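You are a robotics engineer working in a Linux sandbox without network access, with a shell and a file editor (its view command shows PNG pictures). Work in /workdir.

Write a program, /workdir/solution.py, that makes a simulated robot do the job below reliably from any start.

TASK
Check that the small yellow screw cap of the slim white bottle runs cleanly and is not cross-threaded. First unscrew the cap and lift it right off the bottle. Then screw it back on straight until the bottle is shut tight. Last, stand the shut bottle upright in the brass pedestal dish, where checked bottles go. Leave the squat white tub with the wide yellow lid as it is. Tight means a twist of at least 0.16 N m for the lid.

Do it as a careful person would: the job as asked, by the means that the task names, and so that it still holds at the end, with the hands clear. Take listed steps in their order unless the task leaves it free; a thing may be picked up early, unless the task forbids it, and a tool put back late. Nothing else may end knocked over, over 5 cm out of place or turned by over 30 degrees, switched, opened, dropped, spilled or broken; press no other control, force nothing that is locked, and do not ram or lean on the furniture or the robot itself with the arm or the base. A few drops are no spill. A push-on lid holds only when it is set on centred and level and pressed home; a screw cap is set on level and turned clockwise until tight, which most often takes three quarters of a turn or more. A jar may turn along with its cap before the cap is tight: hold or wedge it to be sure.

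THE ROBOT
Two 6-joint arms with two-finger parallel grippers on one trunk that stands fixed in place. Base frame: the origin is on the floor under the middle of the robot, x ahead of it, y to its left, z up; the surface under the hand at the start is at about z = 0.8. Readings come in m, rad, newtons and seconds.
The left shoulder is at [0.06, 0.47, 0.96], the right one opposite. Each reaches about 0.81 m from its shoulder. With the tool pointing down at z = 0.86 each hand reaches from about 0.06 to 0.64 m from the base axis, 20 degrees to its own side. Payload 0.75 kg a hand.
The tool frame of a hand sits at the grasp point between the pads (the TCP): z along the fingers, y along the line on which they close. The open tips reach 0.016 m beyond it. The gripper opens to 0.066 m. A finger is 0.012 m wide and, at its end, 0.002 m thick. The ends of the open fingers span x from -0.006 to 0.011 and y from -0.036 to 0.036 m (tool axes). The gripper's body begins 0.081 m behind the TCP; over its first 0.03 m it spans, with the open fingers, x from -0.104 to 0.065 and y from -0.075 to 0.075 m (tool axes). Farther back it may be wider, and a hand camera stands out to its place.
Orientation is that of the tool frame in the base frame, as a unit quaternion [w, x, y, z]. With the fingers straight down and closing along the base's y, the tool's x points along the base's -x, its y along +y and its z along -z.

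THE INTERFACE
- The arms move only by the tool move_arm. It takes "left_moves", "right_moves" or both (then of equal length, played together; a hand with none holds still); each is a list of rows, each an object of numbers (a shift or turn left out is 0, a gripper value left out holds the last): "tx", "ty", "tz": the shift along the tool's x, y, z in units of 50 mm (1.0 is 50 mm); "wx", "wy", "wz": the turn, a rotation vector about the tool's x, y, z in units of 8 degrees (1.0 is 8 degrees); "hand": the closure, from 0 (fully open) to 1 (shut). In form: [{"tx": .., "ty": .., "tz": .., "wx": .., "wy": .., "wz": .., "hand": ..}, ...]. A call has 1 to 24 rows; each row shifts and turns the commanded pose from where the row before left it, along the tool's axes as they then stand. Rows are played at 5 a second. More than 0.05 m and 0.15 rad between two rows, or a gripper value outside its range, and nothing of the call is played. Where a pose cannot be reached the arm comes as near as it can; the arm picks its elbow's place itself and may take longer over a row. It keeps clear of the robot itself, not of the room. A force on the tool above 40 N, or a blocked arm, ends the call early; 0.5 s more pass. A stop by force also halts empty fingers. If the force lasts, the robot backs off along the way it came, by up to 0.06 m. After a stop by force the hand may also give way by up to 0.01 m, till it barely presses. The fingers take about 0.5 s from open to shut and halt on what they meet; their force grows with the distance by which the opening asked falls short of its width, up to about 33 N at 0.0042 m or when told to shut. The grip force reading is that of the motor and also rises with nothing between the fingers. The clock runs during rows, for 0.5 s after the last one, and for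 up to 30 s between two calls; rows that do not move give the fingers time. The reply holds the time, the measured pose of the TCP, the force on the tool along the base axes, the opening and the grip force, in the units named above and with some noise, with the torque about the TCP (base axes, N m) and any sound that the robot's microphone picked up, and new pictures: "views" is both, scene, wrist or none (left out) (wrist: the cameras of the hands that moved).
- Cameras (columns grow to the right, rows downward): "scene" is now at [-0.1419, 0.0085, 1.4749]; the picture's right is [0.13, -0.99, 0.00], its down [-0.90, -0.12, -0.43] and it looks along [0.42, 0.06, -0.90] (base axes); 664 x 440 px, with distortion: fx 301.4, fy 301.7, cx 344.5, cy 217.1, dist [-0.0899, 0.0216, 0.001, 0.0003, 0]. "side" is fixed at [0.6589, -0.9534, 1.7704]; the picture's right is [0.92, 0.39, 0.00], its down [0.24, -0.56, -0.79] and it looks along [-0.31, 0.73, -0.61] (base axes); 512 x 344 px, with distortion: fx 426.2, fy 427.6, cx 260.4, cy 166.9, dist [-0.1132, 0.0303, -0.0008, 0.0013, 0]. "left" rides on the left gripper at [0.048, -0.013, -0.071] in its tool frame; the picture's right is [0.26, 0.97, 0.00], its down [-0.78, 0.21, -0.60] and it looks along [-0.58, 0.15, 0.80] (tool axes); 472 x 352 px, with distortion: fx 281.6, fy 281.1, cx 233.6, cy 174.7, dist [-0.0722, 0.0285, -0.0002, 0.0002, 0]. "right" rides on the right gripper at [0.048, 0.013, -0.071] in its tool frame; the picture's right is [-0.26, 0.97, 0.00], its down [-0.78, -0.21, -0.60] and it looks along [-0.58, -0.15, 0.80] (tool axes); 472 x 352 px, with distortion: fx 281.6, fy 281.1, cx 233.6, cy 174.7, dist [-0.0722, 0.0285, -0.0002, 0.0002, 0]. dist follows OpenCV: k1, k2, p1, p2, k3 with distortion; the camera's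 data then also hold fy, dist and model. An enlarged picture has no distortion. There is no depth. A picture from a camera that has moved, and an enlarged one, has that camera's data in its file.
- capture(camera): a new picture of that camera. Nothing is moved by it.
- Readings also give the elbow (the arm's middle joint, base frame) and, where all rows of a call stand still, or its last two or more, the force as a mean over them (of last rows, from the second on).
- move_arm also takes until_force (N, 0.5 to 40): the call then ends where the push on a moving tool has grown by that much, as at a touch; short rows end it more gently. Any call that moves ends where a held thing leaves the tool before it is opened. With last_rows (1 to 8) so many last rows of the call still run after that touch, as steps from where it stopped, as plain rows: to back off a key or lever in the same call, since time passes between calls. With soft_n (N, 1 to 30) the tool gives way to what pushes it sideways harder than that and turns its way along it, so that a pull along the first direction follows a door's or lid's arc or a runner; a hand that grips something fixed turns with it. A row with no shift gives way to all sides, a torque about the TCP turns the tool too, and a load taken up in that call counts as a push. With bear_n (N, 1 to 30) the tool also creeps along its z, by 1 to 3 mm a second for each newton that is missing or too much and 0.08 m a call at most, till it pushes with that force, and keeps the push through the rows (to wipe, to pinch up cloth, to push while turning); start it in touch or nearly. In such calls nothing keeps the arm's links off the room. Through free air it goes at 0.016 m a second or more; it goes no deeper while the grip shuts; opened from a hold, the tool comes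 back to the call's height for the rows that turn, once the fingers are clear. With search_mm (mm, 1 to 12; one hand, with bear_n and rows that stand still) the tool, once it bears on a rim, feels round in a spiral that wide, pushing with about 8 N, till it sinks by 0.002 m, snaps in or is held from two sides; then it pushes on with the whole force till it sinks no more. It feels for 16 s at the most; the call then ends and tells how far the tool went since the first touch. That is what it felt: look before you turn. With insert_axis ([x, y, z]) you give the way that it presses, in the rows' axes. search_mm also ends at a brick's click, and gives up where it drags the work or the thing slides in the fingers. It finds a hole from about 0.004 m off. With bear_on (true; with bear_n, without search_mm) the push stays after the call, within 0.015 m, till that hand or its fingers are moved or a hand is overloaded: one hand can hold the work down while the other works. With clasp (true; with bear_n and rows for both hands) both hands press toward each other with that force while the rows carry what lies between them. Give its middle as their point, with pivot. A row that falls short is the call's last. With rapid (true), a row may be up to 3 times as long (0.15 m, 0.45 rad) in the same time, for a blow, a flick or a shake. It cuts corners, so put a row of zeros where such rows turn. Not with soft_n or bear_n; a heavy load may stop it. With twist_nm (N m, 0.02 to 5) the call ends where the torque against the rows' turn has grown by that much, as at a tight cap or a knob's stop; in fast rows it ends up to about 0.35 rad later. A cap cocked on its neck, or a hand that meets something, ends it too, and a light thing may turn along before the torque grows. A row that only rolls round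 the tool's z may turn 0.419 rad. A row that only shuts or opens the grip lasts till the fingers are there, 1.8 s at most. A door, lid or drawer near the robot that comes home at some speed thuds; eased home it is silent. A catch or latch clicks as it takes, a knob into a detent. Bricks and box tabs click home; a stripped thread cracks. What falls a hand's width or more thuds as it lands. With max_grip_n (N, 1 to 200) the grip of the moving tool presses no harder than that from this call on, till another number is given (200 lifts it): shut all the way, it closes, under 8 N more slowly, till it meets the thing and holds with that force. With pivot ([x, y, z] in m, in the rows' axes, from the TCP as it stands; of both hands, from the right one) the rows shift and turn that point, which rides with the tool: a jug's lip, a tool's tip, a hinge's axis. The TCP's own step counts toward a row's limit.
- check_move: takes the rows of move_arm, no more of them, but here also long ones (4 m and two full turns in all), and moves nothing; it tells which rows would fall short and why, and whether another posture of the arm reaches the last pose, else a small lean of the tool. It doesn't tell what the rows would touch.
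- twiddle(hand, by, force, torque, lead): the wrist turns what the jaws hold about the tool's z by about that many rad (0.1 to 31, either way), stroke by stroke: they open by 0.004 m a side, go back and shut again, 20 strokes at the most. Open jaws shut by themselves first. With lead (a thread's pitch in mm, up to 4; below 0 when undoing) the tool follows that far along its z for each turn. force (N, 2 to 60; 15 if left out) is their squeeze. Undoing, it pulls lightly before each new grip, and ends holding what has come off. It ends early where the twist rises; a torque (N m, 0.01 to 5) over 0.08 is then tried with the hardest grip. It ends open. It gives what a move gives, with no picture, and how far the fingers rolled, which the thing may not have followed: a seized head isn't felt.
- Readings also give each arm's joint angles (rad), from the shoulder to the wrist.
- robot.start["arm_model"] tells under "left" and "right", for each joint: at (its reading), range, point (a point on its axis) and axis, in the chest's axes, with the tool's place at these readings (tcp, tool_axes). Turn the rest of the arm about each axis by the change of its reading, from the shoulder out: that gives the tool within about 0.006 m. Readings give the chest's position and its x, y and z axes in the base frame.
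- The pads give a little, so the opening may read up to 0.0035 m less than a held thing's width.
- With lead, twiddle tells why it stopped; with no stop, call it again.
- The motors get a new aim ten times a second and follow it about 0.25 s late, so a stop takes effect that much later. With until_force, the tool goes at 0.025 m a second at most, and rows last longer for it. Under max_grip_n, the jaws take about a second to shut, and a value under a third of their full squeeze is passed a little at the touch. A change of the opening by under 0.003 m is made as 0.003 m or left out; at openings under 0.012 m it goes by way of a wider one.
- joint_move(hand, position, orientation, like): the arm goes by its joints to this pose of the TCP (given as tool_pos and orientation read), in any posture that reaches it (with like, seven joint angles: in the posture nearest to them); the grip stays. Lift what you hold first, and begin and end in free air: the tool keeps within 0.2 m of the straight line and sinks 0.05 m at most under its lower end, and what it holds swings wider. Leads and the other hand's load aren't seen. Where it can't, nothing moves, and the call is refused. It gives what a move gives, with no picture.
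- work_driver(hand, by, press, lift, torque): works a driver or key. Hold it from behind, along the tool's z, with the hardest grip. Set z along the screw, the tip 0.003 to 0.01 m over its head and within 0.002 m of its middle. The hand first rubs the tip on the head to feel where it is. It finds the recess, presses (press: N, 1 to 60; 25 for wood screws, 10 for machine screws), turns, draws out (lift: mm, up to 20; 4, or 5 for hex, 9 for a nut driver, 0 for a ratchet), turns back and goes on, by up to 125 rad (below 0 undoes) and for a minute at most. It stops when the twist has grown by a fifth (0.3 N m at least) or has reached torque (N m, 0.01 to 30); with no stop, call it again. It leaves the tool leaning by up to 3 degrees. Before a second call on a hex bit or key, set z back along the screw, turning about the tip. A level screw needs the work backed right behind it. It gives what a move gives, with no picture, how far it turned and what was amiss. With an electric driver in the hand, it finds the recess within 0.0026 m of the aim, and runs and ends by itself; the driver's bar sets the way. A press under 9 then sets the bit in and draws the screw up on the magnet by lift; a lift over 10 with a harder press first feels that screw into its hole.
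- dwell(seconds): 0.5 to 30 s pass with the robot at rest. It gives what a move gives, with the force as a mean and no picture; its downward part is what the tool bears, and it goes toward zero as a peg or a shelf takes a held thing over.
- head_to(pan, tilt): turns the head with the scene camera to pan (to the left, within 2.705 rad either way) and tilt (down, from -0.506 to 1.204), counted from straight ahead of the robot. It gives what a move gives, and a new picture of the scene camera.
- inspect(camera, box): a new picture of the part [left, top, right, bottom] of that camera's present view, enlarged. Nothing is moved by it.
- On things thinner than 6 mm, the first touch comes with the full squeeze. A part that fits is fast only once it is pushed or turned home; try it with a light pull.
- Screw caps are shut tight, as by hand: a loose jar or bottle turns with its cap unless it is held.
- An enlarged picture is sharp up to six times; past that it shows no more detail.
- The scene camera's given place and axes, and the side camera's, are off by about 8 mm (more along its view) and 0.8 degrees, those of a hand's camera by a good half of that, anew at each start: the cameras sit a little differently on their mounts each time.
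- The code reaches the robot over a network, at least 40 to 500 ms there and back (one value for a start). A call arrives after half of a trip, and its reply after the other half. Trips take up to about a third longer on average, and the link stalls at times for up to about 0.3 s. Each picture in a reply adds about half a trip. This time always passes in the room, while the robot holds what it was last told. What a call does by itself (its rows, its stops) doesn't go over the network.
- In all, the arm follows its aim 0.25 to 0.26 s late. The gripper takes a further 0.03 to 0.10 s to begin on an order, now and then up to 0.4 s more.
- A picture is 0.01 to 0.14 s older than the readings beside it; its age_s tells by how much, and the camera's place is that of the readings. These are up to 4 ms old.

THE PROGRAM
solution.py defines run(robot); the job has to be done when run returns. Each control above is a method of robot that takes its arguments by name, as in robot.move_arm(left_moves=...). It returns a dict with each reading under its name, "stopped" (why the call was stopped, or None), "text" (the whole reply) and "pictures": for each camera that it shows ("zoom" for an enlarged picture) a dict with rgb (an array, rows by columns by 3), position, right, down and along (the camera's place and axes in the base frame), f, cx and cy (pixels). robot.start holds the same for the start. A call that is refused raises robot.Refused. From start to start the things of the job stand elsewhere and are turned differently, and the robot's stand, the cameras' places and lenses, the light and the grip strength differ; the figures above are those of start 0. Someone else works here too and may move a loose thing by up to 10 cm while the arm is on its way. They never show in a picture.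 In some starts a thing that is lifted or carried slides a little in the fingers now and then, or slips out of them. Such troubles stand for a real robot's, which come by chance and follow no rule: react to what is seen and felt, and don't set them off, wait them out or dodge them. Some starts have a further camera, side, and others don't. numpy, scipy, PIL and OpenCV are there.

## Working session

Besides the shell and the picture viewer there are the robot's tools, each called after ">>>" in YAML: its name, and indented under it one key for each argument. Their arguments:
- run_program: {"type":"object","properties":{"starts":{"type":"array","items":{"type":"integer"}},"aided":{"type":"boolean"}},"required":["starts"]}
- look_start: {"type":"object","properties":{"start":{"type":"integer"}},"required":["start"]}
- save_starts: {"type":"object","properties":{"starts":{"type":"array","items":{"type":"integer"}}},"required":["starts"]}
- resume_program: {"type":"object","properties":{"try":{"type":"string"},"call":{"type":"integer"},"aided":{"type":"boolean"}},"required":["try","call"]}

Start 0 reads:
time: 0.0
left_tool_pos: [0.3634, 0.4159, 1.0819]
left_orientation: [-0.004, 0.001, 1.0, 0.001]
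left_ft_force: [0.2, 0.4, 0.3]
left_moment: [0.04, 0.01, -0.01]
left_gripper_width: 0.066
left_grasp_force: 0.0
left_joint angles: [0.178, -0.162, 0.0, 1.679, 0.0, 1.634, 0.175]
left_elbow: [0.0699, 0.4679, 1.266]
right_tool_pos: [0.3957, -0.4693, 1.0369]
right_orientation: [-0.003, -0.001, 1.0, 0.0]
right_ft_force: [0.2, 0.1, -0.1]
right_moment: [0.01, 0.03, 0.0]
right_gripper_width: 0.066
right_grasp_force: 0.0
right_joint angles: [0.002, -0.07, 0.0, 1.73, 0.0, 1.489, -0.002]
right_elbow: [0.0992, -0.47, 1.2631]
chest position: [-0.0, -0.0001, 0.9599]
chest axes: [[1.0, 0.0, 0.0], [0.0, 1.0, 0.0], [0.0, 0.0, 1.0]]
head pan, tilt: [0.131, 1.127]
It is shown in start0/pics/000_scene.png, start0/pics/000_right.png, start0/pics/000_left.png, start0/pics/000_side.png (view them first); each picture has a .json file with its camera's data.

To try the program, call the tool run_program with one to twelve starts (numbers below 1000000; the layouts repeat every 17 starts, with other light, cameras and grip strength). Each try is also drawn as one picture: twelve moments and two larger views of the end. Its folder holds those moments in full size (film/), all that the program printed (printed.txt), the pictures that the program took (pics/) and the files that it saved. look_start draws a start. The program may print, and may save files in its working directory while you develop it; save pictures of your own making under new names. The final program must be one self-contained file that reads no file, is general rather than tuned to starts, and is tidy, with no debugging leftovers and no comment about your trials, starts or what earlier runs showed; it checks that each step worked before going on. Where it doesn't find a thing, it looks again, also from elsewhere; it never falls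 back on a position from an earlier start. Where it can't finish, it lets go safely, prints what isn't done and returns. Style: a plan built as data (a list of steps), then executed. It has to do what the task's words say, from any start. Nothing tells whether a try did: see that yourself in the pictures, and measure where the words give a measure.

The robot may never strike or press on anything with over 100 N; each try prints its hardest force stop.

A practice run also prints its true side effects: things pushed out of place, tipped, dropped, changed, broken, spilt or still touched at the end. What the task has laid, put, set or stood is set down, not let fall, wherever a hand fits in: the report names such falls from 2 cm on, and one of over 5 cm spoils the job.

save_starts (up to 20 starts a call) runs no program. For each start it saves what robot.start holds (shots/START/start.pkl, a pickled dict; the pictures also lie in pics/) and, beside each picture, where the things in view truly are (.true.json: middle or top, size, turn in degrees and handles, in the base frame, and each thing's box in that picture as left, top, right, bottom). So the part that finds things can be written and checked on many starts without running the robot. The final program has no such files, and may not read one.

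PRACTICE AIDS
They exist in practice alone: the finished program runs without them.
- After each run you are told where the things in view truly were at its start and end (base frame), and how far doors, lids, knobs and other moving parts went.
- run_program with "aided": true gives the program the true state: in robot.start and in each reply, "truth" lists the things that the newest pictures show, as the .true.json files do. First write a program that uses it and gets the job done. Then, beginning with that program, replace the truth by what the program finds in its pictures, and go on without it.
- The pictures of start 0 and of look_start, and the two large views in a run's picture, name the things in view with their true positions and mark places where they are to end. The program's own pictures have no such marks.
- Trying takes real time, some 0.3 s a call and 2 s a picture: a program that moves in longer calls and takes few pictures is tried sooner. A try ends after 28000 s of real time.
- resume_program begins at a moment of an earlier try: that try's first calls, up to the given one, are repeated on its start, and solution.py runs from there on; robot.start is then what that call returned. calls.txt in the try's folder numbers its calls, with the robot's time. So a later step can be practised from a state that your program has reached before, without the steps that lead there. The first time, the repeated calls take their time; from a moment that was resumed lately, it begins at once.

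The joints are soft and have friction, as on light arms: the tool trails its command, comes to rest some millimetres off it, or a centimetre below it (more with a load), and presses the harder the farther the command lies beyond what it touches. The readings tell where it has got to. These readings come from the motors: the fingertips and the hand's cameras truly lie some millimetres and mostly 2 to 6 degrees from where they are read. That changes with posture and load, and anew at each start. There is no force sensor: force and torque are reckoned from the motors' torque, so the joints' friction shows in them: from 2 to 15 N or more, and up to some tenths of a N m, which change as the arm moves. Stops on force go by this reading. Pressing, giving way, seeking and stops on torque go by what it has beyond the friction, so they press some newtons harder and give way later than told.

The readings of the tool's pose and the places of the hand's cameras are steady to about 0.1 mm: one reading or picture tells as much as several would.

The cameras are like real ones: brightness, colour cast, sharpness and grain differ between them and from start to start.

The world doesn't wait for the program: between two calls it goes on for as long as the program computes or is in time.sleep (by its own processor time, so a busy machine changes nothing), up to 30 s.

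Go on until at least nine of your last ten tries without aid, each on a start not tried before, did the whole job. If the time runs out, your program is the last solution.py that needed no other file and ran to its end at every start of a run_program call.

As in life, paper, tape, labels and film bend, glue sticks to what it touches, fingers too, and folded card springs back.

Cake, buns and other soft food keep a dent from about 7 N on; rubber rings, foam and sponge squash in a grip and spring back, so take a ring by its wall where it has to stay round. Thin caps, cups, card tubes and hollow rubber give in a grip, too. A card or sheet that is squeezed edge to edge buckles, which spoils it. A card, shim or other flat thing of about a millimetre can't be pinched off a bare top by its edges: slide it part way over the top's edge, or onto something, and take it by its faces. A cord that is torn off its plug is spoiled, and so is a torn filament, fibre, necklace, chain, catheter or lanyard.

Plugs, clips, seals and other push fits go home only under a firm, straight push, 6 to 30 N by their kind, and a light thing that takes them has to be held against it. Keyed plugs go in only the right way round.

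```bash
cd /workdir; ls -laR . | head -50; cat start0/pics/*.json; nproc; free -g; python3 -c "import cv2, scipy, numpy; print(cv2.__version__, scipy.__version__, numpy.__version__)"
```

```text
.:
total 16
drwxr-xr-x  4 agent agent 4096 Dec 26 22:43 .
drwxr-xr-x 22 root  root  4096 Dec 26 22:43 ..
drwxr-xr-x  2 agent agent 4096 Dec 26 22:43 pics
drwxr-xr-x  3 agent agent 4096 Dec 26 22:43 start0

./pics:
total 8
drwxr-xr-x 2 agent agent 4096 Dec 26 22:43 .
drwxr-xr-x 4 agent agent 4096 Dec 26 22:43 ..

./start0:
total 12
drwxr-xr-x 3 agent agent 4096 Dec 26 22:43 .
drwxr-xr-x 4 agent agent 4096 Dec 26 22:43 ..
drwxr-xr-x 2 agent agent 4096 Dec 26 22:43 pics

./start0/pics:
total 1136
drwxr-xr-x 2 agent agent   4096 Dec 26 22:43 .
drwxr-xr-x 3 agent agent   4096 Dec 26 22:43 ..
-rw-r--r-- 1 agent agent    273 Jan  1  1970 000_left.json
-rw-r--r-- 1 agent agent 186238 Jan  1  1970 000_left.png
-rw-r--r-- 1 agent agent    277 Jan  1  1970 000_right.json
-rw-r--r-- 1 agent agent 235940 Jan  1  1970 000_right.png
-rw-r--r-- 1 agent agent    275 Jan  1  1970 000_scene.json
-rw-r--r-- 1 agent agent 441170 Jan  1  1970 000_scene.png
-rw-r--r-- 1 agent agent    276 Jan  1  1970 000_side.json
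-rw-r--r-- 1 agent agent 269130 Jan  1  1970 000_side.png
{"position": [0.3161, 0.403, 1.1529], "right": [-0.255, 0.967, 0.0046], "down": [0.7813, 0.2032, 0.5902], "along": [0.5697, 0.154, -0.8072], "f": 281.6, "cx": 233.6, "cy": 174.7, "fy": 281.1, "dist": [-0.0722, 0.0285, -0.0002, 0.0002, 0], "model": "radial", "age_s": 0.032}{"position": [0.3484, -0.4574, 1.1083], "right": [0.2534, 0.9674, -0.0014], "down": [0.781, -0.2037, 0.5905], "along": [0.5709, -0.1507, -0.807], "f": 281.6, "cx": 233.6, "cy": 174.7, "fy": 281.1, "dist": [-0.0722, 0.0285, -0.0002, 0.0002, 0], "model": "radial", "age_s": 0.05}{"position": [-0.1419, 0.0085, 1.4749], "right": [0.1299, -0.9915, 0.0], "down": [-0.896, -0.1173, -0.4284], "along": [0.4247, 0.0556, -0.9036], "f": 301.4, "cx": 344.5, "cy": 217.1, "fy": 301.7, "dist": [-0.0899, 0.0216, 0.001, 0.0003, 0], "model": "radial", "age_s": 0.026}{"position": [0.6589, -0.9534, 1.7704], "right": [0.9199, 0.392, 0.0], "down": [0.2407, -0.5648, -0.7894], "along": [-0.3095, 0.7262, -0.6139], "f": 426.2, "cx": 260.4, "cy": 166.9, "fy": 427.6, "dist": [-0.1132, 0.0303, -0.0008, 0.0013, 0], "model": "radial", "age_s": 0.048}2
               total        used        free      shared  buff/cache   available
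Mem:               3           0           3           0           0           3
Swap:              0           0           0
4.12.0 1.16.1 2.3.5
```

View /workdir/start0/pics/000_scene.png

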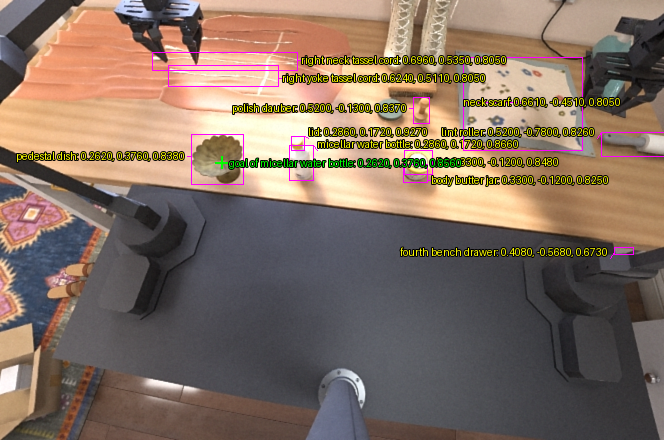

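View /workdir/start0/pics/000_right.png

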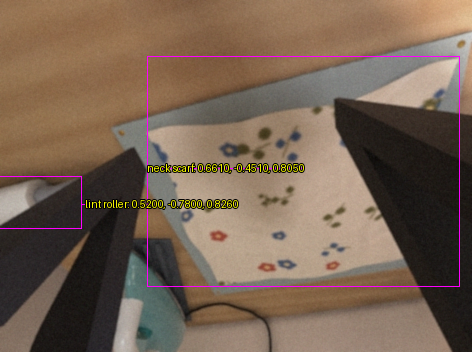

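View /workdir/start0/pics/000_left.png

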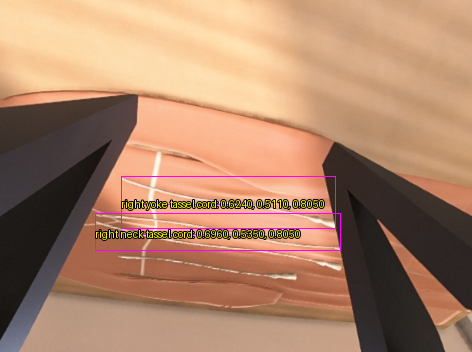

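View /workdir/start0/pics/000_side.png

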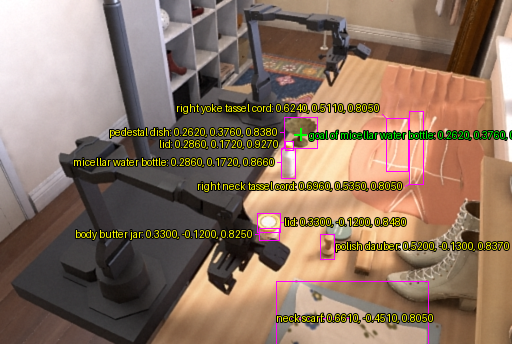

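>>> save_starts:
  starts: [0,1,2,3,4,5,6,7,8,9,10,11,12,13,14,15,16]

```text
shots/0: start.pkl, pics/000_scene.true.json, pics/000_right.true.json, pics/000_left.true.json, pics/000_side.true.json
shots/1: start.pkl, pics/000_scene.true.json, pics/000_right.true.json, pics/000_left.true.json, pics/000_side.true.json
shots/2: start.pkl, pics/000_scene.true.json, pics/000_right.true.json, pics/000_left.true.json, pics/000_side.true.json
shots/3: start.pkl, pics/000_scene.true.json, pics/000_right.true.json, pics/000_left.true.json, pics/000_side.true.json
shots/4: start.pkl, pics/000_scene.true.json, pics/000_right.true.json, pics/000_left.true.json, pics/000_side.true.json
shots/5: start.pkl, pics/000_scene.true.json, pics/000_right.true.json, pics/000_left.true.json, pics/000_side.true.json
shots/6: start.pkl, pics/000_scene.true.json, pics/000_right.true.json, pics/000_left.true.json, pics/000_side.true.json
shots/7: start.pkl, pics/000_scene.true.json, pics/000_right.true.json, pics/000_left.true.json, pics/000_side.true.json
shots/8: start.pkl, pics/000_scene.true.json, pics/000_right.true.json, pics/000_left.true.json, pics/000_side.true.json
shots/9: start.pkl, pics/000_scene.true.json, pics/000_right.true.json, pics/000_left.true.json, pics/000_side.true.json
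shots/10: start.pkl, pics/000_scene.true.json, pics/000_right.true.json, pics/000_left.true.json, pics/000_side.true.json
shots/11: start.pkl, pics/000_scene.true.json, pics/000_right.true.json, pics/000_left.true.json, pics/000_side.true.json
shots/12: start.pkl, pics/000_scene.true.json, pics/000_right.true.json, pics/000_left.true.json, pics/000_side.true.json
shots/13: start.pkl, pics/000_scene.true.json, pics/000_right.true.json, pics/000_left.true.json, pics/000_side.true.json
shots/14: start.pkl, pics/000_scene.true.json, pics/000_right.true.json, pics/000_left.true.json, pics/000_side.true.json
shots/15: start.pkl, pics/000_scene.true.json, pics/000_right.true.json, pics/000_left.true.json, pics/000_side.true.json
shots/16: start.pkl, pics/000_scene.true.json, pics/000_right.true.json, pics/000_left.true.json, pics/000_side.true.json
```

```bash
cd /workdir; ls shots/0 shots/0/pics; cat shots/0/pics/000_scene.true.json; echo; python3 -c "
import pickle
d=pickle.load(open('shots/0/start.pkl','rb'))
for k,v in d.items():
    if k=='pictures':
        for c,p in v.items():
            print(c,{a:(b.shape if a=='rgb' else b) for a,b in p.items()})
    else: print(k,repr(v))
"
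```

```text
shots/0:
pics
start.pkl

shots/0/pics:
000_left.json
000_left.png
000_left.true.json
000_right.json
000_right.png
000_right.true.json
000_scene.json
000_scene.png
000_scene.true.json
000_side.json
000_side.png
000_side.true.json
{"time_s": 0.0, "things": [{"name": "micellar water bottle", "centre": [0.286, 0.172, 0.866], "size": [0.048, 0.048, 0.133], "yaw": 171.0, "tilt": 0, "foot_top_z": [0.8, 0.933], "box": [289, 145, 313, 180]}, {"name": "pedestal dish", "top": [0.262, 0.376, 0.856], "size": [0.06, 0.06], "yaw": 107.0}, {"name": "pedestal dish", "centre": [0.262, 0.376, 0.838], "size": [0.12, 0.12, 0.077], "yaw": 107.0, "tilt": 0, "foot_top_z": [0.8, 0.877], "box": [191, 134, 243, 184]}, {"name": "lid", "centre": [0.286, 0.172, 0.927], "size": [0.028, 0.028, 0.018], "yaw": 171.0, "tilt": 0, "foot_top_z": [0.918, 0.936], "box": [291, 136, 304, 150]}, {"name": "neck scarf", "centre": [0.661, -0.451, 0.805], "corners": [[0.825, -0.279, 0.805], [0.482, -0.262, 0.809], [0.478, -0.609, 0.805], [0.82, -0.625, 0.812]], "top_z": 0.812, "own_corners": [[0.482, -0.262, 0.809], [0.478, -0.609, 0.805], [0.82, -0.625, 0.812], [0.825, -0.279, 0.805]], "lies_open": 1.0, "box": [463, 57, 582, 150]}, {"name": "fourth bench drawer", "centre": [0.408, -0.568, 0.673], "handles": [[0.2, -0.567, 0.69]], "moves": "slides", "axis": [-1.0, 0.0, 0.0], "now": 0.0, "shut_open": [0.0, 0.34], "box": [614, 247, 633, 254]}, {"name": "right yoke tassel cord", "centre": [0.624, 0.511, 0.805], "corners": [[0.632, 0.702, 0.805], [0.632, 0.702, 0.805], [0.615, 0.32, 0.804], [0.615, 0.32, 0.804]], "top_z": 0.806, "box": [168, 65, 278, 86]}, {"name": "lid", "centre": [0.33, -0.12, 0.848], "size": [0.072, 0.072, 0.01], "yaw": -90.0, "tilt": 0, "foot_top_z": [0.843, 0.853], "box": [404, 150, 432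, 174]}, {"name": "polish dauber", "centre": [0.52, -0.13, 0.837], "size": [0.04, 0.04, 0.074], "yaw": -90.0, "tilt": 0, "foot_top_z": [0.8, 0.874], "box": [413, 97, 429, 123]}, {"name": "body butter jar", "centre": [0.33, -0.12, 0.825], "size": [0.064, 0.064, 0.049], "yaw": -90.0, "tilt": 0, "foot_top_z": [0.8, 0.849], "box": [403, 164, 427, 182]}, {"name": "lint roller", "centre": [0.52, -0.78, 0.826], "size": [0.217, 0.051, 0.051], "yaw": -90.0, "tilt": 0, "foot_top_z": [0.8, 0.851], "handles": [[0.52, -0.724, 0.826]], "box": [601, 132, 684, 156]}, {"name": "right neck tassel cord", "centre": [0.696, 0.535, 0.805], "corners": [[0.706, 0.279, 0.804], [0.687, 0.791, 0.805], [0.687, 0.791, 0.805], [0.706, 0.279, 0.804]], "top_z": 0.806, "box": [152, 52, 297, 70]}]}
stopped None
text 'time: 0.0\nleft_tool_pos: [0.3634, 0.4159, 1.0819]\nleft_orientation: [-0.004, 0.001, 1.0, 0.001]\nleft_ft_force: [0.2, 0.4, 0.3]\nleft_moment: [0.04, 0.01, -0.01]\nleft_gripper_width: 0.066\nleft_grasp_force: 0.0\nleft_joint angles: [0.178, -0.162, 0.0, 1.679, 0.0, 1.634, 0.175]\nleft_elbow: [0.0699, 0.4679, 1.266]\nright_tool_pos: [0.3957, -0.4693, 1.0369]\nright_orientation: [-0.003, -0.001, 1.0, 0.0]\nright_ft_force: [0.2, 0.1, -0.1]\nright_moment: [0.01, 0.03, 0.0]\nright_gripper_width: 0.066\nright_grasp_force: 0.0\nright_joint angles: [0.002, -0.07, 0.0, 1.73, 0.0, 1.489, -0.002]\nright_elbow: [0.0992, -0.47, 1.2631]\nchest position: [-0.0, -0.0001, 0.9599]\nchest axes: [[1.0, 0.0, 0.0], [0.0, 1.0, 0.0], [0.0, 0.0, 1.0]]\nhead pan, tilt: [0.131, 1.127]'
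time 0.0
left_tool_pos [0.3634, 0.4159, 1.0819]
left_orientation [-0.004, 0.001, 1.0, 0.001]
left_ft_force [0.2, 0.4, 0.3]
left_moment [0.04, 0.01, -0.01]
left_gripper_width 0.066
left_grasp_force 0.0
left_joint angles [0.178, -0.162, 0.0, 1.679, 0.0, 1.634, 0.175]
left_elbow [0.0699, 0.4679, 1.266]
right_tool_pos [0.3957, -0.4693, 1.0369]
right_orientation [-0.003, -0.001, 1.0, 0.0]
right_ft_force [0.2, 0.1, -0.1]
right_moment [0.01, 0.03, 0.0]
right_gripper_width 0.066
right_grasp_force 0.0
right_joint angles [0.002, -0.07, 0.0, 1.73, 0.0, 1.489, -0.002]
right_elbow [0.0992, -0.47, 1.2631]
chest position [-0.0, -0.0001, 0.9599]
chest axes [[1.0, 0.0, 0.0], [0.0, 1.0, 0.0], [0.0, 0.0, 1.0]]
head pan, tilt [0.131, 1.127]
scene {'position': array([-0.1419,  0.0085,  1.4749]), 'right': array([ 0.1299, -0.9915,  0.    ]), 'down': array([-0.896 , -0.1173, -0.4284]), 'along': array([ 0.4247,  0.0556, -0.9036]), 'f': 301.4, 'cx': 344.5, 'cy': 217.1, 'fy': 301.7, 'dist': array([-0.0899,  0.0216,  0.001 ,  0.0003,  0.    ]), 'model': 'radial', 'age_s': 0.026, 'rgb': (440, 664, 3)}
right {'position': array([ 0.3484, -0.4574,  1.1083]), 'right': array([ 0.2534,  0.9674, -0.0014]), 'down': array([ 0.781 , -0.2037,  0.5905]), 'along': array([ 0.5709, -0.1507, -0.807 ]), 'f': 281.6, 'cx': 233.6, 'cy': 174.7, 'fy': 281.1, 'dist': array([-0.0722,  0.0285, -0.0002,  0.0002,  0.    ]), 'model': 'radial', 'age_s': 0.05, 'rgb': (352, 472, 3)}
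left {'position': array([0.3161, 0.403 , 1.1529]), 'right': array([-0.255 ,  0.967 ,  0.0046]), 'down': array([0.7813, 0.2032, 0.5902]), 'along': array([ 0.5697,  0.154 , -0.8072]), 'f': 281.6, 'cx': 233.6, 'cy': 174.7, 'fy': 281.1, 'dist': array([-0.0722,  0.0285, -0.0002,  0.0002,  0.    ]), 'model': 'radial', 'age_s': 0.032, 'rgb': (352, 472, 3)}
side {'position': array([ 0.6589, -0.9534,  1.7704]), 'right': array([0.9199, 0.392 , 0.    ]), 'down': array([ 0.2407, -0.5648, -0.7894]), 'along': array([-0.3095,  0.7262, -0.6139]), 'f': 426.2, 'cx': 260.4, 'cy': 166.9, 'fy': 427.6, 'dist': array([-0.1132,  0.0303, -0.0008,  0.0013,  0.    ]), 'model': 'radial', 'age_s': 0.048, 'rgb': (344, 512, 3)}
arm_model {'left': {'at': [0.17715, -0.16162, 0.0, 1.6797, -0.00035, 1.63345, 0.17453], 'range': [[-3.05433, 3.05433], [-1.81514, 1.22173], [0.0, 0.0], [0.03491, 3.10669], [-3.05433, 3.05433], [-1.8326, 2.19911], [-3.05433, 3.05433]], 'point': [[0.06, 0.47, -0.048], [0.06, 0.47, 0.0], [0.06, 0.47, 0.0], [0.0704, 0.4681, 0.3057], [0.2669, 0.4329, 0.3162], [0.3652, 0.4153, 0.3214], [0.3642, 0.4156, 0.2167]], 'axis': [[0.0, 0.0, -1.0], [0.1763, 0.9843, 0.0], [0.0, 0.0, 0.0], [0.1763, 0.9843, 0.0], [-0.983, 0.176, -0.0526], [0.1762, 0.9843, 0.0003], [0.0098, -0.0021, 1.0]], 'slides': [False, False, False, False, False, False, False], 'tcp': [0.3634, 0.4158, 0.1217], 'tool_axes': [[-1.0, 0.0019, 0.009], [0.0019, 1.0, 0.002], [-0.009, 0.0021, -1.0]]}, 'right': {'at': [0.0014, -0.06946, 0.0, 1.72997, 0.00052, 1.48946, -0.0014], 'range': [[-3.05433, 3.05433], [-1.81514, 1.22173], [0.0, 0.0], [0.03491, 3.10669], [-3.05433, 3.05433], [-1.8326, 2.19911], [-3.05433, 3.05433]], 'point': [[0.06, -0.47, -0.0481], [0.06, -0.47, 0.0], [0.06, -0.47, 0.0], [0.0986, -0.4699, 0.3034], [0.2978, -0.4697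, 0.2855], [0.3974, -0.4695, 0.2766], [0.3965, -0.4695, 0.1718]], 'axis': [[0.0, 0.0, 1.0], [-0.0014, 1.0, 0.0], [0.0, 0.0, 0.0], [-0.0014, 1.0, 0.0], [0.996, 0.0014, -0.0895], [-0.0014, 1.0, 0.0005], [-0.0083, 0.0004, -1.0]], 'slides': [False, False, False, False, False, False, False], 'tcp': [0.3958, -0.4694, 0.0768], 'tool_axes': [[-1.0, -0.0019, 0.0075], [-0.0019, 1.0, 0.0005], [-0.0075, 0.0004, -1.0]]}}
```

```bash
cd /workdir; cat > /tmp/summ.py <<'E'
import pickle,json,sys,glob,os
import numpy as np, cv2
ims=[]
for s in sorted(int(os.path.basename(p)) for p in glob.glob('shots/*')):
    d=pickle.load(open(f'shots/{s}/start.pkl','rb'))
    T={}
    for c in d['pictures']:
        for t in json.load(open(f'shots/{s}/pics/000_{c}.true.json'))['things']:
            T[(t['name'],tuple(t.get('centre',t.get('top'))))]=t
    print('==',s,list(d['pictures']),d['left_tool_pos'],d['right_tool_pos'],d['head pan, tilt'],d['chest position'],d['pictures']['scene']['position'],d['pictures']['scene']['f'])
    for k,t in T.items():
        if any(w in k[0] for w in ['bottle','dish','lid','jar']): print('   ',k,t.get('size'),t.get('foot_top_z'))
    print('     others:',[(k[0],k[1][:2]) for k in T if not any(w in k[0] for w in ['bottle','dish','lid','jar','cord','drawer'])])
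E
python3 /tmp/summ.py
```

```text
== 0 ['scene', 'right', 'left', 'side'] [0.3634, 0.4159, 1.0819] [0.3957, -0.4693, 1.0369] [0.131, 1.127] [-0.0, -0.0001, 0.9599] [-0.1419  0.0085  1.4749] 301.4
    ('micellar water bottle', (0.286, 0.172, 0.866)) [0.048, 0.048, 0.133] [0.8, 0.933]
    ('pedestal dish', (0.262, 0.376, 0.856)) [0.06, 0.06] None
    ('pedestal dish', (0.262, 0.376, 0.838)) [0.12, 0.12, 0.077] [0.8, 0.877]
    ('lid', (0.286, 0.172, 0.927)) [0.028, 0.028, 0.018] [0.918, 0.936]
    ('lid', (0.33, -0.12, 0.848)) [0.072, 0.072, 0.01] [0.843, 0.853]
    ('body butter jar', (0.33, -0.12, 0.825)) [0.064, 0.064, 0.049] [0.8, 0.849]
     others: [('neck scarf', (0.661, -0.451)), ('polish dauber', (0.52, -0.13)), ('lint roller', (0.52, -0.78))]
== 1 ['scene', 'right', 'left', 'side'] [0.3384, 0.3545, 1.0903] [0.2871, -0.0369, 1.0513] [0.26, 0.651] [0.0001, -0.0001, 0.9602] [-0.1151  0.0244  1.514 ] 314.6
    ('micellar water bottle', (0.438, 0.106, 0.866)) [0.048, 0.048, 0.133] [0.8, 0.933]
    ('pedestal dish', (0.397, 0.279, 0.856)) [0.06, 0.06] None
    ('lid', (0.438, 0.106, 0.927)) [0.028, 0.028, 0.018] [0.918, 0.936]
    ('pedestal dish', (0.397, 0.279, 0.838)) [0.12, 0.12, 0.077] [0.8, 0.877]
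    ('lid', (0.43, -0.193, 0.848)) [0.072, 0.072, 0.01] [0.843, 0.853]
    ('body butter jar', (0.43, -0.193, 0.825)) [0.064, 0.064, 0.049] [0.8, 0.849]
    ('polish lid', (0.63, -0.09, 0.815)) [0.081, 0.079, 0.011] [0.809, 0.82]
     others: [('polish tin', (0.63, -0.09)), ('polish dauber', (0.62, -0.18))]
== 2 ['scene', 'right', 'left', 'side'] [0.2846, 0.0541, 1.0522] [0.3587, -0.2156, 1.0537] [-0.37, 1.019] [-0.0001, 0.0001, 0.96] [-0.1381 -0.0267  1.4824] 301.0
    ('micellar water bottle', (0.506, -0.161, 0.866)) [0.048, 0.048, 0.133] [0.8, 0.933]
    ('pedestal dish', (0.439, -0.01, 0.856)) [0.06, 0.06] None
    ('lid', (0.506, -0.161, 0.927)) [0.028, 0.028, 0.018] [0.918, 0.936]
    ('lid', (0.415, -0.31, 0.848)) [0.072, 0.072, 0.01] [0.843, 0.853]
    ('body butter jar', (0.415, -0.31, 0.825)) [0.064, 0.064, 0.049] [0.8, 0.849]
    ('pedestal dish', (0.439, -0.01, 0.838)) [0.12, 0.12, 0.077] [0.8, 0.877]
    ('polish lid', (0.58, -0.04, 0.815)) [0.081, 0.079, 0.011] [0.809, 0.82]
     others: [('polish dauber', (0.57, -0.13)), ('shoe brush', (0.675, -0.1))]
== 3 ['scene', 'right', 'left', 'side'] [0.2642, 0.1194, 1.1006] [0.2627, -0.123, 1.104] [-0.276, 1.058] [-0.0001, 0.0001, 0.96] [-0.1385 -0.0194  1.4798] 305.8
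    ('micellar water bottle', (0.443, -0.145, 0.866)) [0.048, 0.048, 0.133] [0.8, 0.933]
    ('pedestal dish', (0.357, 0.209, 0.856)) [0.06, 0.06] None
    ('lid', (0.443, -0.145, 0.927)) [0.028, 0.028, 0.018] [0.918, 0.936]
    ('pedestal dish', (0.357, 0.209, 0.838)) [0.12, 0.12, 0.077] [0.8, 0.877]
    ('lid', (0.38, -0.262, 0.848)) [0.072, 0.072, 0.01] [0.843, 0.853]
    ('body butter jar', (0.38, -0.262, 0.825)) [0.064, 0.064, 0.049] [0.8, 0.849]
    ('polish lid', (0.58, -0.09, 0.815)) [0.081, 0.079, 0.011] [0.809, 0.82]
     others: [('polish dauber', (0.57, -0.18)), ('polish tin', (0.58, -0.09))]
== 4 ['scene', 'right', 'left', 'side'] [0.2902, 0.0115, 1.0508] [0.3077, -0.2837, 1.1682] [-0.511, 0.906] [0.0, 0.0001, 0.9601] [-0.1358 -0.0398  1.4913] 318.9
    ('micellar water bottle', (0.323, -0.201, 0.866)) [0.048, 0.048, 0.133] [0.8, 0.933]
    ('pedestal dish', (0.385, 0.038, 0.856)) [0.06, 0.06] None
    ('pedestal dish', (0.385, 0.038, 0.838)) [0.12, 0.12, 0.077] [0.8, 0.877]
    ('lid', (0.323, -0.201, 0.927)) [0.028, 0.028, 0.018] [0.918, 0.936]
    ('lid', (0.38, -0.317, 0.848)) [0.072, 0.072, 0.01] [0.843, 0.853]
    ('body butter jar', (0.38, -0.317, 0.825)) [0.064, 0.064, 0.049] [0.8, 0.849]
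    ('polish lid', (0.58, -0.09, 0.815)) [0.081, 0.079, 0.011] [0.809, 0.82]
     others: [('polish tin', (0.58, -0.09)), ('polish dauber', (0.57, -0.18))]
== 5 ['scene', 'right', 'left', 'side'] [0.3956, 0.4701, 1.0362] [0.3182, -0.3158, 1.1371] [-0.223, 0.771] [0.0001, 0.0001, 0.96] [-0.1198 -0.0198  1.5028] 320.3
    ('micellar water bottle', (0.339, -0.235, 0.866)) [0.048, 0.048, 0.133] [0.8, 0.933]
    ('pedestal dish', (0.428, -0.074, 0.856)) [0.06, 0.06] None
    ('lid', (0.339, -0.235, 0.927)) [0.028, 0.028, 0.018] [0.918, 0.936]
    ('lid', (0.38, -0.427, 0.848)) [0.072, 0.072, 0.01] [0.843, 0.853]
    ('body butter jar', (0.38, -0.427, 0.825)) [0.064, 0.064, 0.049] [0.8, 0.849]
    ('pedestal dish', (0.428, -0.074, 0.838)) [0.12, 0.12, 0.077] [0.8, 0.877]
     others: [('polish dauber', (0.57, -0.13))]
== 6 ['scene', 'right', 'left', 'side'] [0.29, 0.0056, 1.0508] [0.3044, -0.2875, 1.1511] [0.031, 0.808] [0.0, 0.0001, 0.96] [-0.1196  0.0028  1.4996] 375.4
    ('micellar water bottle', (0.396, -0.119, 0.866)) [0.048, 0.048, 0.133] [0.8, 0.933]
    ('pedestal dish', (0.273, -0.099, 0.856)) [0.06, 0.06] None
    ('lid', (0.396, -0.119, 0.927)) [0.028, 0.028, 0.018] [0.918, 0.936]
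    ('pedestal dish', (0.273, -0.099, 0.838)) [0.12, 0.12, 0.077] [0.8, 0.877]
    ('lid', (0.33, -0.366, 0.848)) [0.072, 0.072, 0.01] [0.843, 0.853]
    ('polish lid', (0.53, -0.04, 0.815)) [0.081, 0.079, 0.011] [0.809, 0.82]
    ('body butter jar', (0.33, -0.366, 0.825)) [0.064, 0.064, 0.049] [0.8, 0.849]
     others: [('polish tin', (0.53, -0.04)), ('polish dauber', (0.52, -0.13)), ('shoe brush', (0.625, -0.1))]
== 7 ['scene', 'right', 'left', 'side'] [0.3813, 0.4198, 1.1012] [0.3958, -0.4707, 1.037] [0.604, 0.726] [0.0001, 0.0002, 0.9599] [-0.1315  0.052   1.507 ] 308.0
    ('micellar water bottle', (0.352, 0.109, 0.866)) [0.048, 0.048, 0.133] [0.8, 0.933]
    ('pedestal dish', (0.351, 0.379, 0.856)) [0.06, 0.06] None
    ('pedestal dish', (0.351, 0.379, 0.838)) [0.12, 0.12, 0.077] [0.8, 0.877]
    ('lid', (0.352, 0.109, 0.927)) [0.028, 0.028, 0.018] [0.918, 0.936]
    ('lid', (0.43, -0.12, 0.848)) [0.072, 0.072, 0.01] [0.843, 0.853]
    ('body butter jar', (0.43, -0.12, 0.825)) [0.064, 0.064, 0.049] [0.8, 0.849]
     others: [('neck scarf', (0.761, -0.451))]
== 8 ['scene', 'right', 'left', 'side'] [0.3121, 0.1687, 1.0989] [0.2665, -0.1142, 1.0783] [0.37, 0.99] [-0.0001, -0.0001, 0.96] [-0.1361  0.0276  1.4848] 390.7
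    ('micellar water bottle', (0.429, -0.064, 0.866)) [0.048, 0.048, 0.133] [0.8, 0.933]
    ('pedestal dish', (0.349, 0.208, 0.856)) [0.06, 0.06] None
    ('lid', (0.429, -0.064, 0.927)) [0.028, 0.028, 0.018] [0.918, 0.936]
    ('pedestal dish', (0.349, 0.208, 0.838)) [0.12, 0.12, 0.077] [0.8, 0.877]
    ('lid', (0.38, -0.208, 0.848)) [0.072, 0.072, 0.01] [0.843, 0.853]
    ('body butter jar', (0.38, -0.208, 0.825)) [0.064, 0.064, 0.049] [0.8, 0.849]
    ('polish lid', (0.58, -0.09, 0.815)) [0.081, 0.079, 0.011] [0.809, 0.82]
     others: [('polish dauber', (0.57, -0.18)), ('polish tin', (0.58, -0.09))]
== 9 ['scene', 'right', 'left', 'side'] [0.2806, 0.2166, 1.1365] [0.2848, -0.0551, 1.0524] [0.384, 0.976] [0.0, -0.0, 0.9598] [-0.1356  0.0289  1.4858] 335.5
    ('micellar water bottle', (0.319, -0.052, 0.866)) [0.048, 0.048, 0.133] [0.8, 0.933]
    ('pedestal dish', (0.298, 0.338, 0.856)) [0.06, 0.06] None
    ('lid', (0.319, -0.052, 0.927)) [0.028, 0.028, 0.018] [0.918, 0.936]
    ('lid', (0.33, -0.182, 0.848)) [0.072, 0.072, 0.01] [0.843, 0.853]
    ('body butter jar', (0.33, -0.182, 0.825)) [0.064, 0.064, 0.049] [0.8, 0.849]
    ('pedestal dish', (0.298, 0.338, 0.838)) [0.12, 0.12, 0.077] [0.8, 0.877]
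    ('polish lid', (0.53, -0.09, 0.815)) [0.081, 0.079, 0.011] [0.809, 0.82]
     others: [('polish dauber', (0.52, -0.18)), ('polish tin', (0.53, -0.09)), ('shoe brush', (0.625, -0.15))]
== 10 ['scene', 'right', 'left', 'side'] [0.2828, 0.066, 1.08] [0.3877, -0.2426, 1.0527] [-0.29, 1.011] [-0.0002, -0.0001, 0.96] [-0.1355 -0.0212  1.4832] 371.4
    ('micellar water bottle', (0.38, -0.094, 0.866)) [0.048, 0.048, 0.133] [0.8, 0.933]
    ('pedestal dish', (0.264, 0.086, 0.856)) [0.06, 0.06] None
    ('lid', (0.38, -0.094, 0.927)) [0.028, 0.028, 0.018] [0.918, 0.936]
    ('lid', (0.33, -0.209, 0.848)) [0.072, 0.072, 0.01] [0.843, 0.853]
    ('pedestal dish', (0.264, 0.086, 0.838)) [0.12, 0.12, 0.077] [0.8, 0.877]
    ('body butter jar', (0.33, -0.209, 0.825)) [0.064, 0.064, 0.049] [0.8, 0.849]
    ('polish lid', (0.53, -0.04, 0.815)) [0.081, 0.079, 0.011] [0.809, 0.82]
     others: [('polish dauber', (0.52, -0.13)), ('polish tin', (0.53, -0.04)), ('shoe brush', (0.625, -0.1)), ('neck scarf', (0.66, -0.451))]
== 11 ['scene', 'right', 'left', 'side'] [0.3809, 0.381, 1.1253] [0.3963, -0.4695, 1.0367] [0.293, 0.916] [-0.0, 0.0001, 0.9599] [-0.1294  0.0235  1.4905] 349.0
    ('micellar water bottle', (0.388, 0.124, 0.866)) [0.048, 0.048, 0.133] [0.8, 0.933]
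    ('pedestal dish', (0.339, 0.279, 0.856)) [0.06, 0.06] None
    ('pedestal dish', (0.339, 0.279, 0.838)) [0.12, 0.12, 0.077] [0.8, 0.877]
    ('lid', (0.388, 0.124, 0.927)) [0.028, 0.028, 0.018] [0.918, 0.936]
    ('lid', (0.33, -0.206, 0.848)) [0.072, 0.072, 0.01] [0.843, 0.853]
    ('body butter jar', (0.33, -0.206, 0.825)) [0.064, 0.064, 0.049] [0.8, 0.849]
     others: [('neck scarf', (0.661, -0.451)), ('polish dauber', (0.52, -0.13)), ('lint roller', (0.52, -0.78))]
== 12 ['scene', 'right', 'left', 'side'] [0.2884, 0.0352, 1.0511] [0.3084, -0.2834, 1.1396] [-0.26, 0.831] [-0.0001, -0.0001, 0.9602] [-0.1237 -0.0222  1.4977] 380.8
    ('micellar water bottle', (0.342, -0.202, 0.866)) [0.048, 0.048, 0.133] [0.8, 0.933]
    ('pedestal dish', (0.431, 0.033, 0.856)) [0.06, 0.06] None
    ('lid', (0.342, -0.202, 0.927)) [0.028, 0.028, 0.018] [0.918, 0.936]
    ('pedestal dish', (0.431, 0.033, 0.838)) [0.12, 0.12, 0.077] [0.8, 0.877]
    ('lid', (0.43, -0.399, 0.848)) [0.072, 0.072, 0.01] [0.843, 0.853]
    ('body butter jar', (0.43, -0.399, 0.825)) [0.064, 0.064, 0.049] [0.8, 0.849]
    ('polish lid', (0.63, 0.01, 0.815)) [0.081, 0.079, 0.011] [0.809, 0.82]
     others: [('polish dauber', (0.62, -0.08)), ('polish tin', (0.63, 0.01))]
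== 13 ['scene', 'right', 'left', 'side'] [0.3721, 0.2423, 1.0527] [0.2811, -0.0716, 1.0513] [0.541, 0.728] [0.0, 0.0001, 0.96] [-0.1285  0.0472  1.5069] 284.7
    ('micellar water bottle', (0.334, -0.055, 0.866)) [0.048, 0.048, 0.133] [0.8, 0.933]
    ('pedestal dish', (0.381, 0.334, 0.856)) [0.06, 0.06] None
    ('lid', (0.334, -0.055, 0.927)) [0.028, 0.028, 0.018] [0.918, 0.936]
    ('pedestal dish', (0.381, 0.334, 0.838)) [0.12, 0.12, 0.077] [0.8, 0.877]
    ('lid', (0.38, -0.137, 0.848)) [0.072, 0.072, 0.01] [0.843, 0.853]
    ('body butter jar', (0.38, -0.137, 0.825)) [0.064, 0.064, 0.049] [0.8, 0.849]
    ('polish lid', (0.58, -0.04, 0.815)) [0.081, 0.079, 0.011] [0.809, 0.82]
     others: [('polish dauber', (0.57, -0.13)), ('polish tin', (0.58, -0.04))]
== 14 ['scene', 'right', 'left', 'side'] [0.3963, 0.4701, 1.086] [0.2529, -0.3651, 1.0912] [-0.141, 0.789] [-0.0001, 0.0, 0.9599] [-0.1193 -0.0125  1.5014] 308.1
    ('micellar water bottle', (0.286, -0.307, 0.866)) [0.048, 0.048, 0.133] [0.8, 0.933]
    ('pedestal dish', (0.345, 0.128, 0.856)) [0.06, 0.06] None
    ('lid', (0.286, -0.307, 0.927)) [0.028, 0.028, 0.018] [0.918, 0.936]
    ('lid', (0.33, -0.409, 0.848)) [0.072, 0.072, 0.01] [0.843, 0.853]
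    ('body butter jar', (0.33, -0.409, 0.825)) [0.064, 0.064, 0.049] [0.8, 0.849]
    ('pedestal dish', (0.345, 0.128, 0.838)) [0.12, 0.12, 0.077] [0.8, 0.877]
     others: []
== 15 ['scene', 'right', 'left', 'side'] [0.2775, 0.0836, 1.0522] [0.3291, -0.2586, 1.1172] [0.056, 0.752] [0.0001, 0.0001, 0.9599] [-0.1168  0.0051  1.5046] 376.9
    ('micellar water bottle', (0.393, -0.182, 0.866)) [0.048, 0.048, 0.133] [0.8, 0.933]
    ('pedestal dish', (0.404, 0.118, 0.856)) [0.06, 0.06] None
    ('lid', (0.393, -0.182, 0.927)) [0.028, 0.028, 0.018] [0.918, 0.936]
    ('pedestal dish', (0.404, 0.118, 0.838)) [0.12, 0.12, 0.077] [0.8, 0.877]
    ('lid', (0.415, -0.36, 0.848)) [0.072, 0.072, 0.01] [0.843, 0.853]
    ('body butter jar', (0.415, -0.36, 0.825)) [0.064, 0.064, 0.049] [0.8, 0.849]
    ('polish lid', (0.58, -0.09, 0.815)) [0.081, 0.079, 0.011] [0.809, 0.82]
     others: [('polish dauber', (0.57, -0.18)), ('polish tin', (0.58, -0.09))]
== 16 ['scene', 'right', 'left', 'side'] [0.2835, 0.0626, 1.0521] [0.289, -0.2055, 1.1424] [-0.216, 0.787] [-0.0, 0.0001, 0.96] [-0.1205 -0.0191  1.5015] 309.4
    ('micellar water bottle', (0.382, -0.215, 0.866)) [0.048, 0.048, 0.133] [0.8, 0.933]
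    ('pedestal dish', (0.457, 0.112, 0.856)) [0.06, 0.06] None
    ('lid', (0.382, -0.215, 0.927)) [0.028, 0.028, 0.018] [0.918, 0.936]
    ('pedestal dish', (0.457, 0.112, 0.838)) [0.12, 0.12, 0.077] [0.8, 0.877]
    ('lid', (0.43, -0.419, 0.848)) [0.072, 0.072, 0.01] [0.843, 0.853]
    ('body butter jar', (0.43, -0.419, 0.825)) [0.064, 0.064, 0.049] [0.8, 0.849]
    ('polish lid', (0.63, -0.09, 0.815)) [0.081, 0.079, 0.011] [0.809, 0.82]
     others: []
```

```bash
cd /workdir; cat > /tmp/mont.py <<'E'
import pickle,sys,numpy as np,cv2
ss=[int(a) for a in sys.argv[2:]]
ims=[]
for s in ss:
    d=pickle.load(open(f'shots/{s}/start.pkl','rb'))
    im=d['pictures']['scene']['rgb'][:,:,::-1].copy()
    im=cv2.resize(im,(664,440))[:300]
    cv2.putText(im,str(s),(5,290),0,0.8,(0,255,0),2)
    ims.append(im)
while len(ims)%3: ims.append(np.zeros_like(ims[0]))
cv2.imwrite(sys.argv[1],np.vstack([np.hstack(ims[i:i+3]) for i in range(0,len(ims),3)]))
E
python3 /tmp/mont.py /tmp/m1.png 0 1 2 3 4 5 6 7 8; python3 /tmp/mont.py /tmp/m2.png 9 10 11 12 13 14 15 16
```

```text
(no output)
```

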